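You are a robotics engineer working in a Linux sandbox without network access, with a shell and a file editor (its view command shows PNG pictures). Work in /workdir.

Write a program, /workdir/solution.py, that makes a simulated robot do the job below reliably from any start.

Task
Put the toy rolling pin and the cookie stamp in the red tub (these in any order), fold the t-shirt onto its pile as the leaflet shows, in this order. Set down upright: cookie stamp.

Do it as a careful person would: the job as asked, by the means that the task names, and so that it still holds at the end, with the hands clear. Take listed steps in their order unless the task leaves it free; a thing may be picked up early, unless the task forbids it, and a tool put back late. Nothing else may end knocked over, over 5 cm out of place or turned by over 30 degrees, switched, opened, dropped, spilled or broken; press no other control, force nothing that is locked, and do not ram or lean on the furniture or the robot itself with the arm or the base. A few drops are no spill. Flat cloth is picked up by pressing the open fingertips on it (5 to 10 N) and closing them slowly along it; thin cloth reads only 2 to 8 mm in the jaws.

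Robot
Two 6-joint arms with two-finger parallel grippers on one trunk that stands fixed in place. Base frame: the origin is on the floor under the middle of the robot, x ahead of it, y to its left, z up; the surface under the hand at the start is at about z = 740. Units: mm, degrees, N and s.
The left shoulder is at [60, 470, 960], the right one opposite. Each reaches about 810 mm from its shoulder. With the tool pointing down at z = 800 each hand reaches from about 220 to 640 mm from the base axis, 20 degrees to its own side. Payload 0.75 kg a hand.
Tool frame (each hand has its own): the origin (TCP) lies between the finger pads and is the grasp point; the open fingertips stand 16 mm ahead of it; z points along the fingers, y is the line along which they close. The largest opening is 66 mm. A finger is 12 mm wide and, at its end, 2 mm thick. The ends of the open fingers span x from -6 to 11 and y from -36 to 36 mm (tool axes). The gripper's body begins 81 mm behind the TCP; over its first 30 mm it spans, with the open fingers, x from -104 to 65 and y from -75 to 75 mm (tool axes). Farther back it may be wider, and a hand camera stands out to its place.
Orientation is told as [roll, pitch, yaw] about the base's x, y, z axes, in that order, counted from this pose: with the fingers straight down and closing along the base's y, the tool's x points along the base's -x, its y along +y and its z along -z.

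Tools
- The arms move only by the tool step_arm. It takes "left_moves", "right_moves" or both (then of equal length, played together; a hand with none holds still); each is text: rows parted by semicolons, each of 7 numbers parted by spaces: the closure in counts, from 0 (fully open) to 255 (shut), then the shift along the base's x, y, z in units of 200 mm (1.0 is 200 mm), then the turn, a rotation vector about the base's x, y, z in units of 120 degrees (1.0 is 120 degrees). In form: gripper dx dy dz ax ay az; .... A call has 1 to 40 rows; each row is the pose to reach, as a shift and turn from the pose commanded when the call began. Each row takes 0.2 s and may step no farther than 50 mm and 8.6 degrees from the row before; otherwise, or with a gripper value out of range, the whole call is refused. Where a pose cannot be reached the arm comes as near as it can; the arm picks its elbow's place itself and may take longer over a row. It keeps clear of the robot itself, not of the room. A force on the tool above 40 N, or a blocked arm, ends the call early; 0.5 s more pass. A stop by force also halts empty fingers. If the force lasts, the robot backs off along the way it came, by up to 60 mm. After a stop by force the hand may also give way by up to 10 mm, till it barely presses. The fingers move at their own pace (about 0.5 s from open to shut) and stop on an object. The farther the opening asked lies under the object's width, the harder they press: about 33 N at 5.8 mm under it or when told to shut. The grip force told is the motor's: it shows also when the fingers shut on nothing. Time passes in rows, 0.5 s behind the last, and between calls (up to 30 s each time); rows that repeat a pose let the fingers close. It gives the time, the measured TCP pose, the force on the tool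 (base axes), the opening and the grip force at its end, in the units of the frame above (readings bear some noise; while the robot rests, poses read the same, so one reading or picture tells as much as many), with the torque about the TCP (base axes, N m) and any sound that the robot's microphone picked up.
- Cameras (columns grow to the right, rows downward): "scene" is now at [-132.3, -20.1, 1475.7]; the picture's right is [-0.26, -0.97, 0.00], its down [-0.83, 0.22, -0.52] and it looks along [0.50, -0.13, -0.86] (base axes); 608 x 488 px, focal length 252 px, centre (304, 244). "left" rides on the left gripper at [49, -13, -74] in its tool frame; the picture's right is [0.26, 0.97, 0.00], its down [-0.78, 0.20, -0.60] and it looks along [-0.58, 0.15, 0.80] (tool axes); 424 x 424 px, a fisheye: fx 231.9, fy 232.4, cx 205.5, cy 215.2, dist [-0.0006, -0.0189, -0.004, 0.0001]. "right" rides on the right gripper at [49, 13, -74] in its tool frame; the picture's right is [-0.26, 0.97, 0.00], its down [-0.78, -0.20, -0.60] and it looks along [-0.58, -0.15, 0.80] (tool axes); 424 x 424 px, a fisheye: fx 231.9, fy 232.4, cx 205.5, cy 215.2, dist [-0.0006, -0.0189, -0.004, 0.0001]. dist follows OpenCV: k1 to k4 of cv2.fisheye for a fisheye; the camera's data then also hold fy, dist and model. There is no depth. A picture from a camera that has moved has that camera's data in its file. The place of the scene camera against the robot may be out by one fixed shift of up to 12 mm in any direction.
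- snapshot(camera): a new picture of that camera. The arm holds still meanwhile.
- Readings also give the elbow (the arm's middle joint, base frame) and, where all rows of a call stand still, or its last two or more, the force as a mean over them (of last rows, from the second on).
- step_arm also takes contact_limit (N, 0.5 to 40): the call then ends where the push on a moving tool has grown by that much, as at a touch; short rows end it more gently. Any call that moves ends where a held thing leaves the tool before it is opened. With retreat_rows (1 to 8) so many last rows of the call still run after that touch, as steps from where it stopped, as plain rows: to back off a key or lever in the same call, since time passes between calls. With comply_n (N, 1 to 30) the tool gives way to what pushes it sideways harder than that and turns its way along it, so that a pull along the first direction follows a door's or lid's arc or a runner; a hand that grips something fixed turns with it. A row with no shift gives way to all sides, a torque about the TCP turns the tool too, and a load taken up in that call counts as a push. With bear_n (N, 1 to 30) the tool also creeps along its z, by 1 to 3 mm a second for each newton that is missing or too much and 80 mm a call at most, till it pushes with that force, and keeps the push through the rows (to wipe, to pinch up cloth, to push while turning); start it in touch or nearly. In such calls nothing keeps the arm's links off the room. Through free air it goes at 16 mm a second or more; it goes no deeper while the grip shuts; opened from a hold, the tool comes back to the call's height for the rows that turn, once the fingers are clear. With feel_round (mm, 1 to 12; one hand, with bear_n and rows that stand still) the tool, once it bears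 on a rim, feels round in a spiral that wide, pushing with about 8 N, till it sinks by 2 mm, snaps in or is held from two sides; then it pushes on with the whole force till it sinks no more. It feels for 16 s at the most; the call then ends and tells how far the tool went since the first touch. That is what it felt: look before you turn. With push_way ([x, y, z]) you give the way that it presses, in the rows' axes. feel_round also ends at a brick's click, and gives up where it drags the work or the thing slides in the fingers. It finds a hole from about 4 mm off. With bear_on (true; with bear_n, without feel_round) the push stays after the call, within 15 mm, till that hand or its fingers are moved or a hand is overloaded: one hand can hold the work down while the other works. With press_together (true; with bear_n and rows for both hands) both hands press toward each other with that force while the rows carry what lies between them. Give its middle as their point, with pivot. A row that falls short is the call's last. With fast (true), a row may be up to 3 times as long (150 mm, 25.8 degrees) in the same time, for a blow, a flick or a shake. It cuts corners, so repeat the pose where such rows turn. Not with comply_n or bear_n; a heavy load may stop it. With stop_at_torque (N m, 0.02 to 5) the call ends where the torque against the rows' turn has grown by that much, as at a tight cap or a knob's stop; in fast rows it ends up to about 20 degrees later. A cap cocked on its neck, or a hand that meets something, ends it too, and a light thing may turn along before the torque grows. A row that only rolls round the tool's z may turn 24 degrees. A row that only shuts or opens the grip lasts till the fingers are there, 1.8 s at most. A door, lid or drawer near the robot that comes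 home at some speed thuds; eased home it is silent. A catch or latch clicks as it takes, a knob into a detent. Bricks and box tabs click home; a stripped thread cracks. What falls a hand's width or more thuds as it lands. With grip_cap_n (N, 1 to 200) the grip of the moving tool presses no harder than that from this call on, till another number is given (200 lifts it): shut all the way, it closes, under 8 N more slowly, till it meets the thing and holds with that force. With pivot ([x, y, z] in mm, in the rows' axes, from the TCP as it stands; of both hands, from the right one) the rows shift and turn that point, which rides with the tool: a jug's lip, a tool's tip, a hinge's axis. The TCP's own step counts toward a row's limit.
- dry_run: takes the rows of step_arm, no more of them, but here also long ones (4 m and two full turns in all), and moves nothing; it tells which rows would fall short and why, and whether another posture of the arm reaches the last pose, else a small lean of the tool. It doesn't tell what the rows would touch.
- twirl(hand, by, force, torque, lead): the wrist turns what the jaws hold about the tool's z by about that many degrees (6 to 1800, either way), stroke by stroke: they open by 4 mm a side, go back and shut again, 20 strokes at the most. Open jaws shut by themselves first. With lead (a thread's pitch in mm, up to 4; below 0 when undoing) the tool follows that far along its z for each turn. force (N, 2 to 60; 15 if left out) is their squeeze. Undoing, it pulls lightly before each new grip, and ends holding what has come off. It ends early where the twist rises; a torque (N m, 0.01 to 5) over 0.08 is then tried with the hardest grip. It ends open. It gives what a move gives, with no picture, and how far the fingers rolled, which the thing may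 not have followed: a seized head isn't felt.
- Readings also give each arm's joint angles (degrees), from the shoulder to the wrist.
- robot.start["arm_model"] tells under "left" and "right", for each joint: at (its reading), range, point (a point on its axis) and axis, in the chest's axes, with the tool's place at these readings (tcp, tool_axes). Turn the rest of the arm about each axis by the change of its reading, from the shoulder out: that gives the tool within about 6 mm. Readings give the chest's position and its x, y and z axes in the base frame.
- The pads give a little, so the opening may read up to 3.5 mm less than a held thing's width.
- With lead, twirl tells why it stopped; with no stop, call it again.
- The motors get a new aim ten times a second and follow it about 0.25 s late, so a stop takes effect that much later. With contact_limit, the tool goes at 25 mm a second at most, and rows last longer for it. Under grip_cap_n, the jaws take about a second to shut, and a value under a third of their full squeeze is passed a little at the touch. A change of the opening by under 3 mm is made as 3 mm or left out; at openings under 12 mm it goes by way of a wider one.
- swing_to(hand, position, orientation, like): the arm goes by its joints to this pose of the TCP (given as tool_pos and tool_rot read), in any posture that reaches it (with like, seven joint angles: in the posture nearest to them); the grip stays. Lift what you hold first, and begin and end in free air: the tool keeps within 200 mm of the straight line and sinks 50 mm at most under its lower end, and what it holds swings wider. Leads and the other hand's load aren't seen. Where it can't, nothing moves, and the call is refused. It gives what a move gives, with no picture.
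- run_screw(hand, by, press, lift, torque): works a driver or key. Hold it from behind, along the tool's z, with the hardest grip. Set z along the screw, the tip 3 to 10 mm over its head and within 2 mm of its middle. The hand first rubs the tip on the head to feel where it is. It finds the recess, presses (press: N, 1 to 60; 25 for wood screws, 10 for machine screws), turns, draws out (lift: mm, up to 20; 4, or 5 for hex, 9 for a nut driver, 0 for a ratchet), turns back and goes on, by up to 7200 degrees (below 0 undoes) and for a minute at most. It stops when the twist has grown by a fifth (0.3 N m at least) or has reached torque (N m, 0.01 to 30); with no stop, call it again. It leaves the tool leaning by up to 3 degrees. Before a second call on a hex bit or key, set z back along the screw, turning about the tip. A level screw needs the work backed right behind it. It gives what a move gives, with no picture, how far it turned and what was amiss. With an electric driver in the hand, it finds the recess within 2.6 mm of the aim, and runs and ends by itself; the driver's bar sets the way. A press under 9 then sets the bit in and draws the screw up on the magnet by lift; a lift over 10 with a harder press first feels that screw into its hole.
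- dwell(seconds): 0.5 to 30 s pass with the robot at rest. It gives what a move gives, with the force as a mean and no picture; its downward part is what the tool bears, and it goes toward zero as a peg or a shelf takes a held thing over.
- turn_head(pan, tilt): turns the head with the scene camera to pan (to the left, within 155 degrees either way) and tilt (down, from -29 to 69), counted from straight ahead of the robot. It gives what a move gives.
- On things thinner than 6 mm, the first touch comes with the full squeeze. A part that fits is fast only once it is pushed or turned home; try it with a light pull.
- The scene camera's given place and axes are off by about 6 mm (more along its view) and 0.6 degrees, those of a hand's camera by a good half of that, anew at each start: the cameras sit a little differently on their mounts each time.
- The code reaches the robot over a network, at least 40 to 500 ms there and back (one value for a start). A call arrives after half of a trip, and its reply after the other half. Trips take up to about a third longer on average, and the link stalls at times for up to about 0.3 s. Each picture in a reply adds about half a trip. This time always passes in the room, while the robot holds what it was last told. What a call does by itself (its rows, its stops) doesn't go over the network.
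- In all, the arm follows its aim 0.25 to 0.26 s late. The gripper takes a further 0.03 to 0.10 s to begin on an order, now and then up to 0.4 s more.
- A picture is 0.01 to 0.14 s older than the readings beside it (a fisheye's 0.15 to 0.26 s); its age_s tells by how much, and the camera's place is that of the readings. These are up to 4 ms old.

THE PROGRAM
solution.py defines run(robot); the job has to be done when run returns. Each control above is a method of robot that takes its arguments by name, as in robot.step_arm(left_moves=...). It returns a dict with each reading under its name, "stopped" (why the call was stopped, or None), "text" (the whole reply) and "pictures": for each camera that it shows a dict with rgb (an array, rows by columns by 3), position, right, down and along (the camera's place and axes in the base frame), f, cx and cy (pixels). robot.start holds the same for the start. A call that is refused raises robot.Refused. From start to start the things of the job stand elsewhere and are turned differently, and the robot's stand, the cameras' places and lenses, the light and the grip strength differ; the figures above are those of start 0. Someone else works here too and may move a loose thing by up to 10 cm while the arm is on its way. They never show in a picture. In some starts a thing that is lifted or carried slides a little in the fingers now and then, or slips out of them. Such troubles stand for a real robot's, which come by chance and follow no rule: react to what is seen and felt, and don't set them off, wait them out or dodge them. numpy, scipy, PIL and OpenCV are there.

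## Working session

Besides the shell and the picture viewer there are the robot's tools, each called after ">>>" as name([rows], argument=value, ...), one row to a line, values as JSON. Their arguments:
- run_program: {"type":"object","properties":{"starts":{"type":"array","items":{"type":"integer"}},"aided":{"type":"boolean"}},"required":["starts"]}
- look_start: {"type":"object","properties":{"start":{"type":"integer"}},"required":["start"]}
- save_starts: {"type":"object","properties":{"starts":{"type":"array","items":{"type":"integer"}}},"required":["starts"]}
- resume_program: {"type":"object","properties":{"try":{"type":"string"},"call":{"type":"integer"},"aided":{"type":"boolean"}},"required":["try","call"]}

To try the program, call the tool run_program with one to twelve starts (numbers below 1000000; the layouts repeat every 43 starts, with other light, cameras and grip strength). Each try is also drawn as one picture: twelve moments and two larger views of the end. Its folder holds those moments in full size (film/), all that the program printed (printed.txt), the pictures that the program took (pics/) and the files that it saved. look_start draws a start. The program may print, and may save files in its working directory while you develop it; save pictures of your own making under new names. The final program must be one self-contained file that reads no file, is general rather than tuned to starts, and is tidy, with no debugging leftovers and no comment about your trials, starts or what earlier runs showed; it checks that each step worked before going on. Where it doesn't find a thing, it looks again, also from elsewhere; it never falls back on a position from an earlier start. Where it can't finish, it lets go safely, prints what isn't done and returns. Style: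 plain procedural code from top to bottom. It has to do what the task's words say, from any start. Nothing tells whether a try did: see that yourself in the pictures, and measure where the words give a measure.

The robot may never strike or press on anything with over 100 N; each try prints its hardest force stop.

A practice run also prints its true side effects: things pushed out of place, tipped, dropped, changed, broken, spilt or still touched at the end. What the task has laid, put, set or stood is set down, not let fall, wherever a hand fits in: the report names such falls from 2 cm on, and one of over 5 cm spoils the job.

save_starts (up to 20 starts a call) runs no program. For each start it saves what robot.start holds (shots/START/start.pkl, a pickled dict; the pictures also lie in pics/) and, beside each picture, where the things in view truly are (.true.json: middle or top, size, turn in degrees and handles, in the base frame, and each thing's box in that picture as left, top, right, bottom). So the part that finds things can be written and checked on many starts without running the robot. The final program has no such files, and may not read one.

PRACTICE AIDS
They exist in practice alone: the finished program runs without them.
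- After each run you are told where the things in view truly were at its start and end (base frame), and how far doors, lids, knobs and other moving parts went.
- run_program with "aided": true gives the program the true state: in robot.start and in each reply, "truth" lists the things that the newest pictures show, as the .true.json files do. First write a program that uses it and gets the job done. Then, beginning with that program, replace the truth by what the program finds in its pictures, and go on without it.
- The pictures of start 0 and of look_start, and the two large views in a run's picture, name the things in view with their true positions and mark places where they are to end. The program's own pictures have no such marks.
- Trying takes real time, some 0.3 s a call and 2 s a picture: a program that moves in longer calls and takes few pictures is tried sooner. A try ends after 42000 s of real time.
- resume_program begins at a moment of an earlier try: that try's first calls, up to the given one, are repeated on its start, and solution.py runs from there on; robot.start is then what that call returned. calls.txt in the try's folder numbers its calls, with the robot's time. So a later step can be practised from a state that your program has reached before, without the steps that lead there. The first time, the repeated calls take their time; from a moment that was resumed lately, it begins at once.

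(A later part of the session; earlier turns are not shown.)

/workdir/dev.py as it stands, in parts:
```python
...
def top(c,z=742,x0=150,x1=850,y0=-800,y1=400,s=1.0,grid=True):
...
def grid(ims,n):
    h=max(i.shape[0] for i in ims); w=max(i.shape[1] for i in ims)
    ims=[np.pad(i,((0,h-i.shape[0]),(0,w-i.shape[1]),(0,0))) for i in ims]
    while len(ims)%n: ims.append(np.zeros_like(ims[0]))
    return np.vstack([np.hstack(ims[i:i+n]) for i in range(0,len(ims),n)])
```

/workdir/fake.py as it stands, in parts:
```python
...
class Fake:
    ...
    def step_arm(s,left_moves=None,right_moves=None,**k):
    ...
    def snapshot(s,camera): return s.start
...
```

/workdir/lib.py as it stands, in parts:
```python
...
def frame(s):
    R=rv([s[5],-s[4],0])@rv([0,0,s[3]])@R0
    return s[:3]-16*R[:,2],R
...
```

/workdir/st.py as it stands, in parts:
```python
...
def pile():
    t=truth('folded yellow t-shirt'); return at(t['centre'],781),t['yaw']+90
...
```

View /workdir/v/a.png

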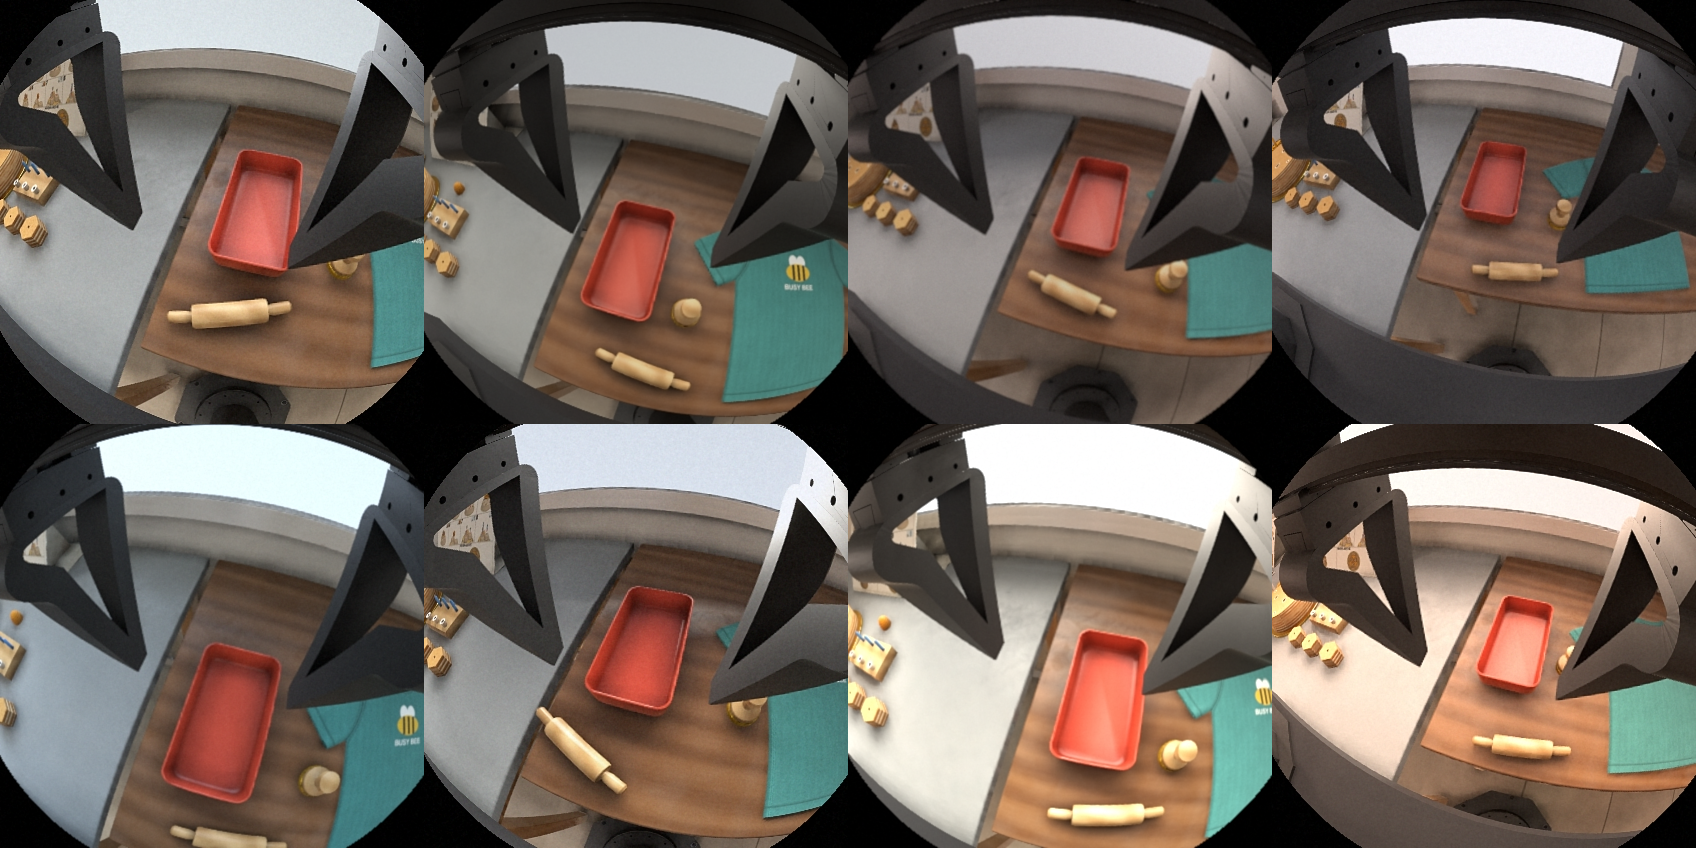

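```bash
mkdir -p /workdir/src; cd /workdir/src; cat > a_base.py <<'E'
"""Put the rolling pin and the cookie stamp in the red tub, then fold the t-shirt onto its pile.

Lengths are in mm, angles in degrees, forces in N, all in the robot's base frame.
"""
from types import SimpleNamespace

import cv2
import numpy as np
from scipy.spatial.transform import Rotation

HANDS = ("left", "right")
SHOULDER = {"left": np.array([60.0, 470, 960]), "right": np.array([60.0, -470, 960])}
PARKED = {"left": (300, 440, 980), "right": (300, -620, 980)}
UPPER_ARM, FOREARM, WRIST_TO_TCP, TCP_TO_TIPS = 306, 300, 200, 16
FINGERS_DOWN = np.diag([-1.0, 1, -1])
UP = np.array([0, 0, 1.0])
OPEN = 66

TABLE = 740
CLOTH = TABLE + 2
PILE_TOP = TABLE + 41
TUB_FLOOR = TABLE + 4
TUB_RIM = TABLE + 45

state = SimpleNamespace()


class Trouble(Exception):
    """A step did not work and cannot be put right."""


# ---------------------------------------------------------------- geometry

def unit(angle):
    return np.array([np.cos(np.radians(angle)), np.sin(np.radians(angle)), 0])


def heading(vector):
    return np.degrees(np.arctan2(vector[1], vector[0]))


def span(vector):
    """Length of the level part of a vector."""
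    return np.hypot(vector[0], vector[1])


def wrap(angle, period=360):
    return (angle + period / 2) % period - period / 2


def at(point, z):
    return np.array([point[0], point[1], z], float)


def turn(rotation_vector):
    return Rotation.from_rotvec(rotation_vector, degrees=True).as_matrix()


def turn_between(first, second):
    return Rotation.from_matrix(second @ first.T).as_rotvec(degrees=True)


def bearing(hand, point):
    return heading(point[:3] - SHOULDER[hand])


def reach(hand, point):
    return span(point[:3] - SHOULDER[hand])


# ---------------------------------------------------------------- arms
# A pose is [x, y, z, yaw, lean x, lean y, opening]: where the fingertips are, how the hand is
# turned about the vertical, which way and how far the fingers point out of it, and the jaws' gap.

def way(point=None, yaw=None, lean=None, opening=None):
    """A waypoint; what is left out stays as it was."""
    pose = np.full(7, np.nan)
    if point is not None:
        pose[:3] = point
    if yaw is not None:
        pose[3] = yaw
    if lean is not None:
        pose[4:6] = np.broadcast_to(lean, 3)[:2]
    if opening is not None:
        pose[6] = opening
    return pose


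def tool_frame(pose):
    axes = turn([pose[5], -pose[4], 0]) @ turn(pose[3] * UP) @ FINGERS_DOWN
    return pose[:3] - TCP_TO_TIPS * axes[:, 2], axes


def read_pose(hand):
    axes = Rotation.from_euler("xyz", state.reply[hand + "_tool_rot"], degrees=True).as_matrix() @ FINGERS_DOWN
    fingers = axes[:, 2]
    lean = np.degrees(np.arccos(np.clip(-fingers[2], -1, 1))) * unit(heading(fingers))
    level = turn([lean[1], -lean[0], 0]).T @ axes @ FINGERS_DOWN
    tips = state.reply[hand + "_tool_pos"] + TCP_TO_TIPS * fingers
    outward = bearing(hand, tips)
    return way(tips, outward + wrap(heading(level[:, 0]) - outward), lean, gap(hand))


def gap(hand):
    return state.reply[hand + "_gripper_width"]


def here(hand):
    """Where the fingertips were last sent."""
    return state.pose[hand][:3].copy()


def slack(hand, pose):
    """How far inside its reach the wrist is at this pose."""
    tilt = np.radians(span(pose[4:6]))
    fingers = np.sin(tilt) * unit(heading(pose[4:6])) - np.cos(tilt) * UP
    wrist = pose[:3] - (WRIST_TO_TCP + TCP_TO_TIPS) * fingers - SHOULDER[hand]
    stretched = 593 - np.linalg.norm(wrist)
    lowered = 298 - np.hypot(max(span(wrist) - 301, 0), wrist[2] - 54)
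    return min(stretched, lowered) if wrist[2] < 92 else stretched


def lean_to_reach(hand, pose):
    """The further outward lean that brings a pose within reach, or nearest to it."""
    outward = unit(bearing(hand, pose))[:2]
    limit = np.clip(55 + 0.4 * (pose[2] - TABLE - 20), 55, 84)
    best, most = 0, -np.inf
    for extra in range(88):
        leaning = pose.copy()
        leaning[4:6] += extra * outward
        if most >= 0 or span(leaning[4:6]) > limit:
            break
        room = slack(hand, leaning)
        if room > most:
            best, most = extra, room
    return best


def arm_angles(hand, pose):
    """Swing, upper arm elevation and elbow bend at this pose, and the wrist's level reach."""
    tcp, axes = tool_frame(pose)
    wrist = tcp - WRIST_TO_TCP * axes[:, 2] - SHOULDER[hand]
    out, length = span(wrist), min(np.linalg.norm(wrist), UPPER_ARM + FOREARM - 0.1)
    upper = np.arctan2(wrist[2], out) + np.arccos((UPPER_ARM**2 + length**2 - FOREARM**2) / (2 * UPPER_ARM * length))
    fore = np.arctan2(wrist[2] - UPPER_ARM * np.sin(upper), out - UPPER_ARM * np.cos(upper))
    return np.array([heading(wrist), np.degrees(upper), np.degrees(upper - fore)]), out


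def aim(hand, pose, drag):
    """The tool frame to ask for so that the soft joints settle at this pose.

    drag tells for each big joint, from -1 to 1, which way it last moved against its friction.
    """
    tcp, axes = tool_frame(pose)
    (swing, upper, _), out = arm_angles(hand, pose)
    load = out / 500
    lead = np.array([0, 1.5 * load, -0.35]) + drag * np.array([0.15, 0.55 + 0.65 * load, 0.45])
    shoulder, hinge = SHOULDER[hand], unit(swing - 90)
    elbow = shoulder + UPPER_ARM * (np.cos(np.radians(upper)) * unit(swing) + np.sin(np.radians(upper)) * UP)
    for pivot, rotation in ((elbow, -lead[2] * hinge), (shoulder, lead[1] * hinge), (shoulder, lead[0] * UP)):
        tcp, axes = pivot + turn(rotation) @ (tcp - pivot), turn(rotation) @ axes
    return tcp, axes


def resync(hand):
    """Take the hand's reading as its pose, as after a stop."""
    state.pose[hand][:6] = read_pose(hand)[:6]
    state.sent[hand] = aim(hand, state.pose[hand], state.drag[hand] / 2)


def row_text(frames):
    """step_arm rows that lead from the first (tcp, axes, opening) through the others."""
    start, start_axes, _ = frames[0]
    rows = []
    for tcp, axes, opening in frames[1:]:
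        numbers = np.r_[(tcp - start) / 200, turn_between(start_axes, axes) / 120]
        rows.append(" ".join([str(round(255 * (1 - opening / OPEN)))] + [f"{n:.5f}" for n in numbers]))
    return ";".join(rows)


def play(poses, touching, pressing):
    """Send one list of poses a hand, in step; false if the arms were stopped on the way."""
    frames = {hand: [(*state.sent[hand], 0)] for hand in poses}
    for together in zip(*poses.values()):
        steps = {}
        for hand, pose in zip(poses, together):
            if not pressing:
                moved = arm_angles(hand, pose)[0] - arm_angles(hand, state.pose[hand])[0]
                state.drag[hand] = np.clip(state.drag[hand] + moved / 0.3, -1, 1)
            state.pose[hand] = pose.copy()
            tcp, axes = aim(hand, pose, state.drag[hand])
            steps[hand] = tcp - frames[hand][-1][0], turn_between(frames[hand][-1][1], axes)
        parts = 1 + int(max(max(np.linalg.norm(d) / 49.5, np.linalg.norm(r) / 8.5) for d, r in steps.values()))
        for hand, (shift, rotation) in steps.items():
            for _ in range(parts):
                tcp, axes, _ = frames[hand][-1]
                frames[hand].append((tcp + shift / parts, turn(rotation / parts) @ axes, state.pose[hand][6]))
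    for first in range(0, len(next(iter(frames.values()))) - 1, 40):
        moves = {hand + "_moves": row_text(frames[hand][first:first + 41]) for hand in poses}
        state.reply = state.robot.step_arm(**moves)
        if state.reply["stopped"] or "out of reach" in state.reply["text"]:
            for hand in poses:
                resync(hand)
            return False
    for hand in poses:
        tcp, axes, _ = frames[hand][-1]
        state.sent[hand] = tcp + (0 if touching or pressing else read_pose(hand)[:3] - here(hand)), axes
    return True


def move(ways, step=40, touching=False, pressing=False):
    """Lead the hands through their waypoints together, leaning outward where reach calls for it.

    In free air the error that is left is made up for in the next move; touching and pressing
    moves keep theirs, since it is what pushes.
    """
    legs, fine = len(next(iter(ways.values()))), 12
    ticks = np.arange(legs * fine + 1)
    tracks, cost = {}, np.full(legs * fine, 1e-6)
    for hand, waypoints in ways.items():
        keys = [state.pose[hand]]
        for waypoint in waypoints:
            keys.append(np.where(np.isnan(waypoint), keys[-1], waypoint))
        track = np.stack([np.interp(ticks, ticks[::fine], column) for column in np.transpose(keys)], 1)
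        needed = np.array([0] + [lean_to_reach(hand, pose) for pose in track[1:]], float)
        gone = np.r_[0, np.cumsum(np.linalg.norm(np.diff(track[:, :3], axis=0), axis=1))]
        eased = np.max(needed - 0.3 * np.abs(gone[:, None] - gone), 1)
        eased = np.minimum(eased, np.minimum(0.6 * gone, needed[-1] + 0.6 * (gone[-1] - gone)))
        for pose, extra in zip(track, np.maximum(needed, eased)):
            pose[4:6] += extra * unit(bearing(hand, pose))[:2]
        frames = [tool_frame(pose) for pose in track]
        for i, ((tcp, axes), (next_tcp, next_axes)) in enumerate(zip(frames, frames[1:])):
            cost[i] = max(cost[i], np.linalg.norm(next_tcp - tcp) / step, np.linalg.norm(turn_between(axes, next_axes)) / 8)
        tracks[hand] = track
    stops = []
    for leg in range(legs):
        spent = np.r_[0, np.cumsum(cost[leg * fine:(leg + 1) * fine])]
        rows = max(1, int(np.ceil(spent[-1] - 0.02)))
        stops += list(leg * fine + np.interp(np.arange(1, rows + 1) / rows * spent[-1], spent, ticks[:fine + 1]))
    poses = {hand: np.stack([np.interp(stops, ticks, column) for column in track.T], 1) for hand, track in tracks.items()}
    return play(poses, touching, pressing)


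def go(hand, point=None, yaw=None, lean=None, opening=None, **how):
    return move({hand: [way(point, yaw, lean, opening)]}, **how)


def park(*hands):
    """Raise the hands and take them out of the head camera's view of the table."""
    away = [hand for hand in hands if np.linalg.norm(here(hand) - PARKED[hand]) > 1]
    if away:
        move({hand: [way(at(here(hand), max(here(hand)[2], TABLE + 130))), way(PARKED[hand], 0, 0)] for hand in away}, step=48)


E
cat > b_vision.py <<'E'
# ---------------------------------------------------------------- seeing
# A shape is a list of point sets about a thing's own origin: convex solids, or one flat outline.

def lathe(*rings):
    """Convex solid about the z axis through these (radius, z) rings."""
    return np.array([radius * unit(angle) + z * UP for radius, z in rings for angle in range(0, 360, 20)])


def rounded_box(length, width, radius, z):
    corners = [np.sign(unit(angle)) * (length / 2 - radius, width / 2 - radius, 0) + radius * unit(angle)
               for angle in np.arange(7.5, 360, 15)]
    return np.array(corners) + z * UP


def mirrored(*half):
    """Flat outline that is symmetric about its x axis."""
    return [np.array([(x, y, 0) for x, y in half] + [(x, -y, 0) for x, y in half[::-1]], float)]


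ONTO_SIDE = turn([0, 90, 0]).T
TUB = [np.vstack([rounded_box(210, 115, 20, 0), rounded_box(196, 101, 16, TABLE - TUB_RIM)])]
PIN = [lathe((16, -47), (16, 47)) @ ONTO_SIDE, lathe((8, -80), (8, 80)) @ ONTO_SIDE]
STAMP = [lathe((25, -31), (25, -22), (17, -4)), lathe((8, -4), (8, 10)), lathe((8, 8), (13.5, 14), (13.5, 24), (8, 31))]
SHIRT = mirrored((0, 150), (240, 150), (222, 187), (307, 230), (400, 52), (385, 0))
PILE = mirrored((-97, 80), (-88, 89), (62, 89), (100, 45))


def channels(camera):
    return cv2.split(cv2.GaussianBlur(camera["rgb"].astype(np.float32), (0, 0), 0.6))


def redness(camera):
    red, green, blue = channels(camera)
    return np.clip(red - 2 * green + blue, 25, 80)


def paleness(camera):
    """High on the toys' light wood."""
    red, green, blue = channels(camera)
    return np.clip(green - blue - 0.35 * np.abs(red - green) + 0.1 * green, 0, 80)


def yellowness(camera):
    red, green, blue = channels(camera)
    return np.clip((np.minimum(red, green) - blue - 0.5 * np.abs(red - green)) / (green + 20), 0.15, 0.35)


def tealness(camera):
    """1 on the shirt, -1 on the table and about 0 on the grey robot."""
    red, green, _ = channels(camera)
    return np.clip(10 * (green - red) / (green + red + 20), -1, 1)


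def pixels(camera, points):
    offset = points - camera["position"]
    x, y, depth = offset @ camera["right"], offset @ camera["down"], offset @ camera["along"]
    off_axis = np.hypot(x, y) + 1e-9
    angle = np.arctan2(off_axis, depth)
    if camera.get("model") == "fisheye":
        bent = angle * (1 + sum(k * angle ** (2 * i + 2) for i, k in enumerate(camera["dist"])))
    else:
        bent = np.tan(np.minimum(angle, 1.3))
    scale = np.where(angle < 1.3, bent, 10) / off_axis
    return camera["cx"] + camera["f"] * scale * x, camera["cy"] + camera.get("fy", camera["f"]) * scale * y


def plan_view(camera, image, centre, half, grain):
    """The image laid onto the level plane through centre; rows run along x, columns along y."""
    offsets = np.arange(-half, half + 1) * grain
    x, y = np.meshgrid(offsets, offsets, indexing="ij")
    column, row = pixels(camera, centre + np.stack([x, y, 0 * x], -1))
    return cv2.remap(image, column.astype(np.float32), row.astype(np.float32), cv2.INTER_LINEAR, borderMode=cv2.BORDER_REPLICATE)


def outline_kernel(camera, shape, place, yaw, half, grain, band):
    """Plan view of the shape's outline as this camera sees it: 1 just inside, -1 just outside."""
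    eye, mask = np.asarray(camera["position"]), np.zeros((2 * half + 1, 2 * half + 1), np.uint8)
    for part in shape:
        points = place + part @ turn(yaw * UP).T
        points = eye + (points - eye) * (place[2] - eye[2]) / (points[:, 2:] - eye[2])
        corners = np.round(8 * ((points - place)[:, 1::-1] / grain + half)).astype(np.int32)
        cv2.fillPoly(mask, [cv2.convexHull(corners) if np.ptp(part[:, 2]) > 1 else corners], 1, shift=3)
    brush = cv2.getStructuringElement(cv2.MORPH_ELLIPSE, (2 * int(np.ceil(band / grain)) + 1,) * 2)
    return 2.0 * mask - cv2.erode(mask, brush) - cv2.dilate(mask, brush)


def match(camera, image, shape, place, yaw, shift, twist, radius, band=10):
    """Find the shape in the image within shift and twist of a guess.

    Only its outline within radius of its origin counts. Gives the place, the yaw and how well
    the image agrees there, from -1 to 1.
    """
    coarse = np.clip(radius / 40, 2, 6)
    for grain, yaw_step in ((coarse, 2 * np.degrees(coarse / radius)), (coarse / 2.5, 0.4 * np.degrees(coarse / radius))):
        half, room = int(radius / grain), int(np.ceil(shift / grain))
        view = plan_view(camera, image, place, half + room, grain)
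        disc = np.hypot(*np.mgrid[-half:half + 1, -half:half + 1]) <= half
        closeness = 1 - 0.08 * (np.hypot(*np.mgrid[-room:room + 1, -room:room + 1]) * grain / max(shift, 30)) ** 2
        turns = int(twist / yaw_step + 0.5)
        best = -np.inf
        for angle in yaw + yaw_step * np.arange(-turns, turns + 1):
            kernel = outline_kernel(camera, shape, place, angle, half, grain, band) * disc
            weights = np.where(kernel > 0, 1 / max(np.sum(kernel > 0), 1), kernel / max(np.sum(kernel < 0), 1))
            contrast = cv2.matchTemplate(view, weights.astype(np.float32), cv2.TM_CCORR) * closeness
            if contrast.max() > best:
                best, found = contrast.max(), (np.unravel_index(contrast.argmax(), contrast.shape), angle, kernel)
        (row, column), yaw, kernel = found
        place = place + grain * np.array([row - room, column - room, 0])
        shift, twist = 3 * grain, min(twist, yaw_step)
    seen, wanted = view[row:row + 2 * half + 1, column:column + 2 * half + 1][kernel != 0], kernel[kernel != 0]
    fit = np.corrcoef(seen, wanted)[0, 1] if seen.size and seen.std() > 1e-4 else 0
    return SimpleNamespace(place=place, yaw=yaw, fit=fit)


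def look(camera):
    return state.robot.snapshot(camera=camera)["pictures"][camera]


E
cd /workdir; cat > t4.py <<'E'
from dev import load,glob,json
import time
exec(open('src/a_base.py').read()+open('src/b_vision.py').read())
def T(s,c='scene'): return {t['name']:t for t in json.load(open(f'shots/{s}/pics/000_{c}.true.json'))['things']}
A=np.array
for s in range(30):
    c=load(f'shots/{s}/pics/000_scene.png'); t=T(s); t0=time.time()
    tub=match(c,redness(c),TUB,A([500,150,TUB_RIM*1.]),0,250,90,150)
    p=paleness(c); g=tub.place+A([-100,-70,0])
    pin=match(c,p,PIN,at(g,756),0,190,90,100); st=match(c,p,STAMP,at(g,771),0,190,0,70)
    sh=match(c,tealness(c),[SHIRT[0]-A([200,0,0])],at(tub.place+A([0,-350,0]),743),0,150,40,300)
    pl=match(c,yellowness(c),PILE,at(tub.place+A([-80,-700,0]),775),0,130,45,150)
    cc=A(t['teal t-shirt']['own_corners']); ang=heading(cc[0]-cc[1])-90; o=(cc[0]+cc[1])/2+200*unit(ang)
    f=lambda m,p,y,per=180: '%4.0f %4.0f %4.0f %.2f |'%(*(m.place-p)[:2],wrap(m.yaw-y,per),m.fit)
    y=t.get('folded yellow t-shirt')
    print('%2d'%s,f(tub,t['red tub']['centre'],0),f(pin,t['toy rolling pin']['centre'],t['toy rolling pin']['yaw']),f(st,t['cookie stamp']['centre'],0),f(sh,o,ang),f(pl,y['centre'],y['yaw']+90) if y else '%.2f'%pl.fit,'%.1f'%(time.time()-t0))
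E
python3 t4.py
```

```text
 0    0   15    0 0.81 |    2   14    0 0.82 |    5   15    0 0.83 |   -0   17    1 0.81 | 0.70 0.3
 1   -1   -2    1 0.80 |    6    2   -1 0.75 |    4    1    0 0.78 |   -4    3   -0 0.79 | 0.67 0.3
 2   -2    2    3 0.74 |    4   -1    0 0.85 |    5    3    0 0.85 |    3    4    1 0.77 | 0.66 0.3
 3   -6   -0   -1 0.77 |   -3    1    0 0.80 |   -3    4    0 0.77 |   -9    5   -0 0.79 | 0.52 0.3
 4    6   -3   -1 0.79 |    3   -0   -1 0.82 |    2    1    0 0.84 |   -4   -4   -1 0.84 |  -11    2    2 0.66 | 0.3
 5    0    6    0 0.80 |   -1    4    0 0.83 |   -2    6    0 0.84 |   -4    6   -1 0.81 | 0.55 0.3
 6   -8   -8    1 0.73 |   -5   -6    1 0.80 |   -4   -3    0 0.82 |   -9   -2   -0 0.73 |  -10   -4    5 0.59 | 0.3
 7    2   -6    1 0.81 |    5   -4   -1 0.85 |    2   -5    0 0.84 |   -1   -3   -0 0.80 |   -5   -1    3 0.58 | 0.3
 8   14    5    1 0.81 |   14    2   -1 0.82 |   16    4    0 0.78 |   13    4    0 0.78 | 0.70 0.3
 9    5    9    0 0.85 |    4    6   -0 0.86 |    7    7    0 0.87 |    7    5    0 0.79 | 0.70 0.3
10    9  -10   -1 0.81 |    9  -10    0 0.83 |   10   -9    0 0.83 |    6  -11   -1 0.71 | 0.64 0.3
11    8   15    9 0.51 |    2    0    0 0.87 |    2    1    0 0.85 |    1   -4   -1 0.76 | 0.69 0.3
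12    9   -4    0 0.62 |    9   -2   -0 0.86 |   10   -3    0 0.82 |    8   -5   -1 0.81 | 0.63 0.3
13   -6    4    1 0.69 |   -1    0    1 0.78 |   -2    5    0 0.77 |   -6    7   -0 0.75 |   -7   12    5 0.64 | 0.3
14   -8   25    1 0.77 |   -7   23   -1 0.85 |   -8   25    0 0.87 |  -12   24   -0 0.79 | 0.55 0.3
15   -6    8    0 0.85 |   -8    4    0 0.86 |   -4    4    0 0.84 |   -5    1   -1 0.76 |   -4   -2    6 0.65 | 0.3
16   13    6    0 0.87 |   12    6   -1 0.69 |   15    5    0 0.73 |    8    1   -1 0.78 | 0.70 0.3
17   15  -11    0 0.82 |   16  -10    1 0.78 |   15  -10    0 0.83 |   12  -12   -1 0.80 | 0.75 0.3
18    8   10    1 0.56 |    6    9   -1 0.83 |    8    8    0 0.81 |    4    9    0 0.80 |    5   10    4 0.65 | 0.3
19    1    6    1 0.83 |    3    8   -0 0.82 |    5    9    0 0.77 |   -2    9   -0 0.79 | 0.64 0.3
20   -4   10   -1 0.60 |   -6   10   -1 0.77 |   -4   11    0 0.78 |  -11    9   -1 0.82 |  -14   14    6 0.64 | 0.3
21   19   -9   -1 0.74 |   17   -6   -1 0.83 |   17   -9    0 0.84 |   13  -12   -1 0.77 | 0.63 0.3
22   -4    4    1 0.74 |    0    2    0 0.68 |    1    6    0 0.74 |   -2    3   -0 0.80 | 0.77 0.3
23    2    2    0 0.84 |    4    3   -2 0.74 |    3    2    0 0.83 |   -3    4   -0 0.80 | 0.61 0.3
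24   16    5    1 0.80 |   16    5   -1 0.87 |   16    4    0 0.88 |   13    6    0 0.77 | 0.65 0.3
25   -8   -6    1 0.77 |   -6   -6   -0 0.80 |   -6   -5    0 0.82 |   -9   -5   -0 0.77 | 0.58 0.3
26   -1    4    0 0.83 |   -2    4   -1 0.82 |   -0    3    0 0.84 |   -6    3    0 0.74 | 0.55 0.3
27  -14    5    1 0.79 |   -8    3    0 0.86 |   -9    7    0 0.82 |  -11   10    1 0.75 | 0.61 0.3
28   12   12    0 0.78 |   10   10    1 0.79 |   13   11    0 0.87 |   11   11    0 0.79 | 0.74 0.3
29   17    9   -1 0.58 |   12    9   -0 0.85 |   12    8    0 0.86 |   10    8    0 0.76 |    5    2    4 0.60 | 0.3
```

```bash
cd /workdir; cat > t5.py <<'E'
from dev import load,glob,json,grid
exec(open('src/a_base.py').read()+open('src/b_vision.py').read())
def T(s,c='scene'): return {t['name']:t for t in json.load(open(f'shots/{s}/pics/000_{c}.true.json'))['things']}
A=np.array; ims=[]
for s in (4,6,7,13,15,18,20,29):
    c=load(f'shots/{s}/pics/000_scene.png'); t=T(s); y=t['folded yellow t-shirt']
    if s==4: print(y)
    sh=match(c,tealness(c),[SHIRT[0]-A([200,0,0])],at(A(t['red tub']['centre'])+A([0,-350,0]),743),0,150,40,300)
    cc=A(t['teal t-shirt']['own_corners']); ang=heading(cc[0]-cc[1])-90; o=(cc[0]+cc[1])/2+200*unit(ang); b=at(sh.place-o,0)
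    U,V=np.meshgrid(np.arange(130,-130,-1.),np.arange(130,-130,-1.),indexing='ij'); a=y['yaw']+90
    P=at(y['centre'],775)+b+U[...,None]*unit(a)+V[...,None]*unit(a+90)
    x,r=pixels(c,P); im=cv2.remap(c['rgb'],x.astype('f'),r.astype('f'),cv2.INTER_CUBIC)[:,:,::-1].copy(); ims.append(im)
ims.append(np.mean(ims,0).astype(np.uint8))
for im in ims: cv2.polylines(im,[(130-PILE[0][:,1::-1]).astype(np.int32)],True,(255,255,255),1)
cv2.imwrite('v/a.png',grid(ims,5))
E
python3 t5.py
```

```text
{'name': 'folded yellow t-shirt', 'centre': [398.0, -610.0, 770.0], 'size': [180.0, 199.0, 20.0], 'yaw': -95.0, 'tilt': 0, 'foot_top_z': [760.0, 781.0], 'box': [372, 178, 438, 223]}
```

View /workdir/v/a.png

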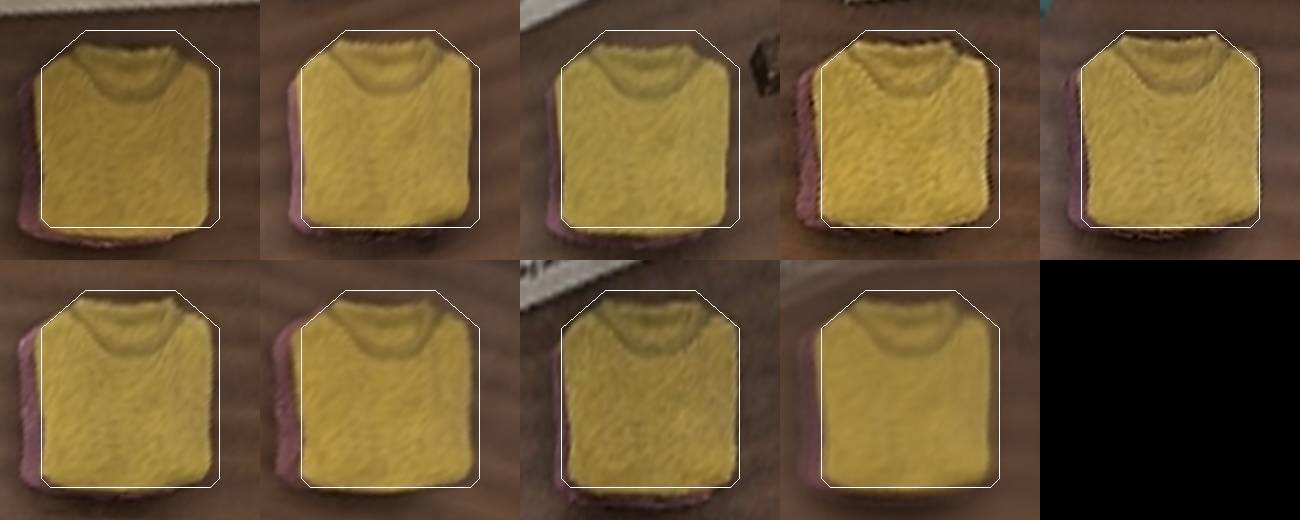

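```bash
cd /workdir; sed -i 's/^PILE = .*/PILE = mirrored((-98, 20), (-93, 72), (-78, 87), (64, 88), (78, 74), (84, 58), (94, 50))/' src/b_vision.py
sed -i 's/,775),0,130,45,150/,768),0,130,45,150/' t4.py; python3 t4.py | cut -c1-3,63-140 | awk 'NF>10'; grep -h -B3 -A8 'held thing' runs/*/log.txt | cut -c1-170 | head -50; grep -l 'held thing' runs/*/log.txt
```

```text
 4 0.84 |   -4   -4   -1 0.84 |   -8   -4    1 0.83 | 0.4
 6 0.82 |   -9   -2   -0 0.73 |   -5   -4    1 0.80 | 0.3
 7 0.84 |   -1   -3   -0 0.80 |   -0   -2    3 0.81 | 0.3
13 0.77 |   -6    7   -0 0.75 |   -2    8    3 0.82 | 0.3
15 0.84 |   -5    1   -1 0.76 |    1   -5    2 0.85 | 0.3
18 0.81 |    4    9    0 0.80 |    8    6    2 0.83 | 0.3
20 0.78 |  -11    9   -1 0.82 |  -11   10    3 0.83 | 0.3
29 0.86 |   10    8    0 0.76 |   12    2   -0 0.80 | 0.3
#12  19.4 [19]  l cmd [311, 80, 768] at [311, 80, 775] F [1, -2, 2] w 54.5 g 0 q [52, 33, 0, 102, 19, 36, -56] 
#13  20.4 [20] settle l cmd [311, 80, 753] at [311, 80, 760] F [0, -1, 3] w 54.5 g 0 q [52, 35, 0, 102, 20, 34, -57] 
#15  22.6 [22] grip l cmd [311, 80, 753] at [310, 80, 759] F [0, 0, 7] w 30.5 g 33 q [52, 35, 0, 102, 20, 34, -58] 
#16  24.8 [25]  l cmd [513, 132, 810] at [312, 86, 856] F [0, 0, 0] w 0.0 g 26 q [52, 24, 0, 99, 14, 50, -48] stopped in row 5 (left hand): the held thing left the tool; 
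#17  27.0 [27] settle l cmd [513, 132, 810] at [511, 131, 811] F [-9, 5, 1] w 0.0 g 26 q [32, 49, 0, 62, 15, 65, -65] 
     > heard: thud, thud
#18  28.8 [29]  l cmd [513, 132, 762] at [514, 130, 768] F [1, -1, 2] w 0.0 g 26 q [32, 54, 0, 61, 15, 61, -67] 
#19  30.4 [30]  l cmd [513, 132, 762] at [514, 130, 766] F [-1, 1, 1] w 40.0 g 0 q [32, 54, 0, 62, 16, 61, -67] 
#20  31.9 [32]  l cmd [513, 132, 892] at [509, 132, 867] F [0, 1, -4] w 40.0 g 0 q [32, 47, 0, 55, 14, 76, -63] 
#22  34.5 [35]  l cmd [400, 250, 900] at [402, 250, 894] F [7, -4, -1] w 40.0 g 0 q [33, 17, 0, 100, 0, 64, -7] 
#23  37.7 [39] over r cmd [301, -110, 768] at [300, -113, 774] F [1, 1, 2] w 30.2 g 0 q [56, 32, 0, 101, -1, 46, 52] 
#24  39.1 [48] down r cmd [302, -109, 750] at [301, -112, 758] F [-4, -7, 11] w 30.2 g 0 q [56, 35, 0, 101, -1, 44, 52] 
--
#40  71.2 [364] over l cmd [497,24,754,-74,3,-11] err [-3,4,-7] F [-4,4,2] w 40.5 g 0 q [44,65,0,39,6,68,-32] 
#41  73.1 [384] down r cmd [587,-189,734,71,1,1] err [0,0,9] F [-4,-2,16] w 40.0 g 1 q [28,66,0,38,0,74,-44] 
#41  73.1 [384] down l cmd [499,21,736,-74,4,-11] err [2,-2,6] F [-10,9,10] w 39.8 g 1 q [44,66,0,37,6,66,-32] 
#44  76.5 [423] pinch r cmd [587,-189,737,71,1,1] err [0,1,5] F [4,2,5] w 7.0 g 4 q [28,66,0,38,0,74,-44] stopped in row 5 (right hand): the held thing left the tool; the
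#44  76.5 [423] pinch l cmd [499,21,737,-74,4,-11] err [1,-3,6] F [-4,4,4] w 7.8 g 0 q [44,66,0,38,6,65,-32] stopped in row 5 (right hand): the held thing left the tool; 
#45  80.9 [472] fold2 r cmd [326,-218,761,122,0,0] err [1,-2,6] F [4,4,-2] w 4.5 g 25 q [42,23,0,116,1,40,-80] 
#45  80.9 [472] fold2 l cmd [395,13,752,-95,0,0] err [1,3,-6] F [10,-12,0] w 3.0 g 17 q [53,58,0,52,0,70,-41] 
#48  85.1 [520] let go l cmd [345,51,862,-95,0,0] err [3,-2,-8] F [6,-9,-1] w 26.0 g 0 q [56,37,0,72,0,72,-39] 
#48  85.1 [520] let go r cmd [270,-255,871,122,0,0] err [7,3,6] F [5,4,-2] w 25.5 g 0 q [45,0,0,124,1,56,-78] 
#49  87.5 [522] park l cmd [300,330,980,-30,0,0] err [8,-6,10] F [6,-3,1] w 26.0 g 0 q [32,-13,0,114,-1,78,1] 
#50  90.2 [524] view r cmd [324,-205,930,45,0,0] err [3,0,12] F [-4,-4,-2] w 66.0 g 0 q [46,6,0,103,-1,71,0] 
#52  92.5 [527] park r cmd [300,-560,980,0,0,0] err [4,3,12] F [-4,1,-3] w 66.0 g 0 q [-19,-19,0,119,-1,78,-19] 
   truth  {corners:[[321,39,743],[378,-319,749],[458,-314,749],[448,43,746]],top_z:779,own_corners:[[374,39,748],[401,22,750],[316,-209,762],[414,-201,773]],lies_open:0.3
--
#10  17.4 [19]  l cmd [324,165,753,-95,-1,-15] err [3,0,9] F [1,-1,4] w 56.2 g 0 q [42,26,0,116,25,32,-74] 
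#11  18.4 [20] settle l cmd [321,165,736,-95,-1,-15] err [3,0,10] F [0,4,14] w 55.6 g 0 q [42,28,0,116,27,29,-76] 
#12  20.2 [22] grip l cmd [321,165,736,-95,-1,-15] err [4,0,9] F [1,1,8] w 30.0 g 28 q [42,28,0,116,27,29,-76] 
#13  22.2 [25]  l cmd [519,154,795,9,15,2] err [-185,15,34] F [1,0,0] w 0.0 g 22 q [42,17,0,112,16,45,-57] stopped in row 5 (left hand): the held thing left the tool; the
#14  24.0 [26] settle l cmd [519,154,795,-87,-2,-13] err [-3,0,-2] F [-8,5,0] w 0.0 g 22 q [30,47,0,66,15,63,-64] 
#15  25.7 [28]  l cmd [519,154,747,-87,-2,-13] err [1,-1,3] F [2,-2,3] w 0.0 g 22 q [30,52,0,66,15,58,-65] 
#16  27.7 [30]  l cmd [519,154,867,-87,-2,-13] err [-4,0,-24] F [0,0,-3] w 38.1 g 0 q [30,45,0,60,14,73,-61] 
#18  30.8 [33] over l cmd [323,-127,756,-20,29,-11] err [2,3,1] F [-1,1,1] w 41.0 g 0 q [74,65,0,43,-30,58,68] 
#19  32.5 [63] down l cmd [322,-128,738,-20,29,-11] err [5,-1,10] F [0,0,7] w 40.2 g 0 q [74,67,0,41,-32,57,69] 
#21  36.2 [145] pinch l cmd [322,-128,736,-20,29,-11] err [3,-4,12] F [-3,10,9] w 2.7 g 28 q [75,68,0,40,-32,57,69] 
#22  37.2 [168] pull l cmd [300,-129,764,-20,29,-11] err [7,3,-16] F [4,-13,-1] w 2.7 g 28 q [76,66,0,43,-32,59,70] 
   truth  {corners:[[274,-65,753],[299,-339,742],[608,-401,743],[555,53,742]],top_z:760,own_corners:[[274,-65,753],[299,-339,742],[608,-401,743],[555,53,742]],lies_open:1
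--
#8  15.6 [15]  l cmd [382,135,765,-76,4,-15] err [-3,-1,0] F [2,-2,1] w 56.3 g 0 q [43,31,0,104,14,34,-44] 
#9  16.6 [16]  l cmd [382,135,745,-76,4,-15] err [-4,0,-1] F [-1,0,2] w 56.3 g 0 q [43,34,0,104,15,31,-46] 
#10  18.2 [18] grip l cmd [382,135,745,-76,4,-15] err [-2,1,-3] F [-3,2,4] w 30.2 g 33 q [42,34,0,104,15,31,-46] 
#11  20.5 [21]  l cmd [569,100,795,9,15,2] err [-159,30,41] F [0,-1,0] w 0.0 g 24 q [42,26,0,95,8,47,-29] stopped in row 6 (left hand): the held thing left the tool; the 
#12  25.0 [25]  l cmd [569,100,748,-66,5,-12] err [-1,0,0] F [-14,9,2] w 0.0 g 23 q [34,64,0,41,8,64,-35] 
#13  27.4 [28]  l cmd [569,100,868,-66,7,-13] err [1,0,2] F [10,-7,0] w 38.0 g 0 q [34,54,0,38,7,74,-33] 
#15  30.6 [31] over l cmd [365,-169,769,-65,16,-34] err [-4,4,-5] F [-5,11,2] w 40.9 g 0 q [65,63,0,49,0,32,0] 
#16  32.3 [66] down l cmd [365,-169,742,-65,16,-34] err [0,-6,7] F [-1,0,2] w 38.0 g 0 q [65,67,0,44,0,31,-1] 
#17  34.6 [129] pinch l cmd [365,-169,737,-65,16,-34] err [4,-8,9] F [-1,4,7] w 1.9 g 33 q [65,68,0,43,0,30,0] 
#18  36.4 [171] pull l cmd [290,-176,756,-65,9,-24] err [2,-3,2] F [-6,16,1] w 1.9 g 33 q [70,68,0,34,0,52,6] 
runs/007_start4/log.txt
runs/008_start10/log.txt
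runs/009_start24/log.txt
runs/015_start21/log.txt
```

```bash
cd /workdir; grep -A22 'axis.*\[\[' runs/016_start15/log.txt | cut -c1-210; python3 - <<'E'
from dev import *
fs=sorted(glob.glob('runs/016_start15/pics/*.png')); print([f[-13:] for f in fs])
sc=[f for f in fs if 'scene' in f][-2:]
ims=[top(load(f),745,200,800,-600,350,1.6,False) for f in sc]+[cv2.imread(f)[::-1,::-1] for f in fs[-5:-1] if 'right' in f]
cv2.imwrite('v/a.png',grid(ims,2))
E
```

```text
axis -85.7127534796039 [[284.  84. 751.]
 [438.  95. 749.]]
#13  89.6 [166] over l cmd [298,61,768,-86,2,-30] err [-3,5,-2] F [0,1,2] w 43.7 g 0 q [52,29,0,115,58,20,-86] 
#14  90.9 [179] down l cmd [298,61,741,-86,2,-30] err [2,-5,9] F [-4,7,14] w 43.6 g 0 q [52,32,0,113,66,18,-94] 
#15  93.2 [210] pinch l cmd [298,61,748,-86,2,-30] err [5,-6,3] F [0,-2,7] w 5.0 g 7 q [52,32,0,113,64,18,-92] 
     ! wrist  left [-57, 31, -56, 9, 83, 370] [298, 61, 748, -86, 9, -28, 0]
#16  94.7 [231]  l cmd [298,61,748,-86,24,-23] err [2,-4,5] F [3,-4,0] w 4.7 g 6 q [59,30,0,117,33,2,-59] 
     > left hand out of reach, approached as far as the arm can: row 3 (row 3: the arm can't take that pose from this posture; short by 16.0 mm and 9.0 degrees)
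#17  98.6 [292] over r cmd [428,70,767,94,-2,25] err [-3,-5,-4] F [-6,-6,1] w 43.9 g 0 q [50,63,0,42,19,58,-52] 
#18  99.9 [305] down r cmd [428,70,740,94,-2,25] err [1,4,7] F [-8,-11,7] w 44.1 g 0 q [51,67,0,38,19,58,-52] 
#19 102.3 [338] pinch r cmd [428,70,743,94,-2,25] err [0,7,4] F [0,1,5] w 4.1 g 7 q [51,67,0,38,20,58,-52] 
drag 125.95802697528109
     ! wrist drag left [-59, 29, -23, 3, 49, 365] [299, 58, 762, -86, 15, -27, 0]
#21 106.4 [387] drag l cmd [300,37,912,-86,25,2] err [1,1,5] F [-2,8,-1] w 4.7 g 5 q [71,24,0,84,-27,66,-5] 
#21 106.4 [387] drag r cmd [430,46,912,94,10,15] err [2,4,2] F [5,8,-2] w 3.8 g 5 q [55,52,0,33,-1,76,-40] 
   truth apex {corners:[[298,60,916],[339,-181,743],[453,-161,744],[436,73,905]],top_z:935,own_corners:[[321,59,925],[402,72,922],[444,-32,756],[420,-80,745]],lies_open:0.32,neck:[389,-165,742]}
#23 109.8 [425] hem l cmd [312,-126,772,-86,28,-6] err [0,1,0] F [-2,10,3] w 4.7 g 6 q [76,66,0,36,-29,66,-1] 
#23 109.8 [425] hem r cmd [442,-116,772,94,-3,35] err [0,0,2] F [1,2,2] w 3.8 g 5 q [31,39,0,94,49,41,-100] 
   truth  {corners:[[292,3,759],[338,-180,743],[453,-161,745],[454,6,760]],top_z:799,own_corners:[[332,-101,776],[410,-111,795],[447,-42,752],[419,-81,745]],lies_open:0.24,neck:[389,-165,742]}
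#26 113.0 [461] let go l cmd [309,-86,882,-86,28,-6] err [0,-3,0] F [4,-15,1] w 29.5 g 0 q [75,46,0,54,-28,67,-3] 
#26 113.0 [461] let go r cmd [442,-116,882,94,-3,35] err [2,0,0] F [0,-1,-4] w 29.7 g 0 q [31,27,0,91,40,52,-86] 
#27 115.9 [464] park l cmd [300,330,980,-30,0,0] err [1,-1,3] F [4,-3,0] w 29.5 g 0 q [31,-14,0,117,-1,76,1] 
#28 119.6 [467] view r cmd [407,-75,975,-10,0,0] err [-2,1,0] F [-8,-9,-4] w 66.1 g 0 q [49,37,0,48,0,95,58] 
['038_right.png', '041_scene.png', '048_right.png', '/049_left.png', '054_right.png', '065_right.png', '068_scene.png', '070_right.png', '071_scene.png', '076_right.png']
```

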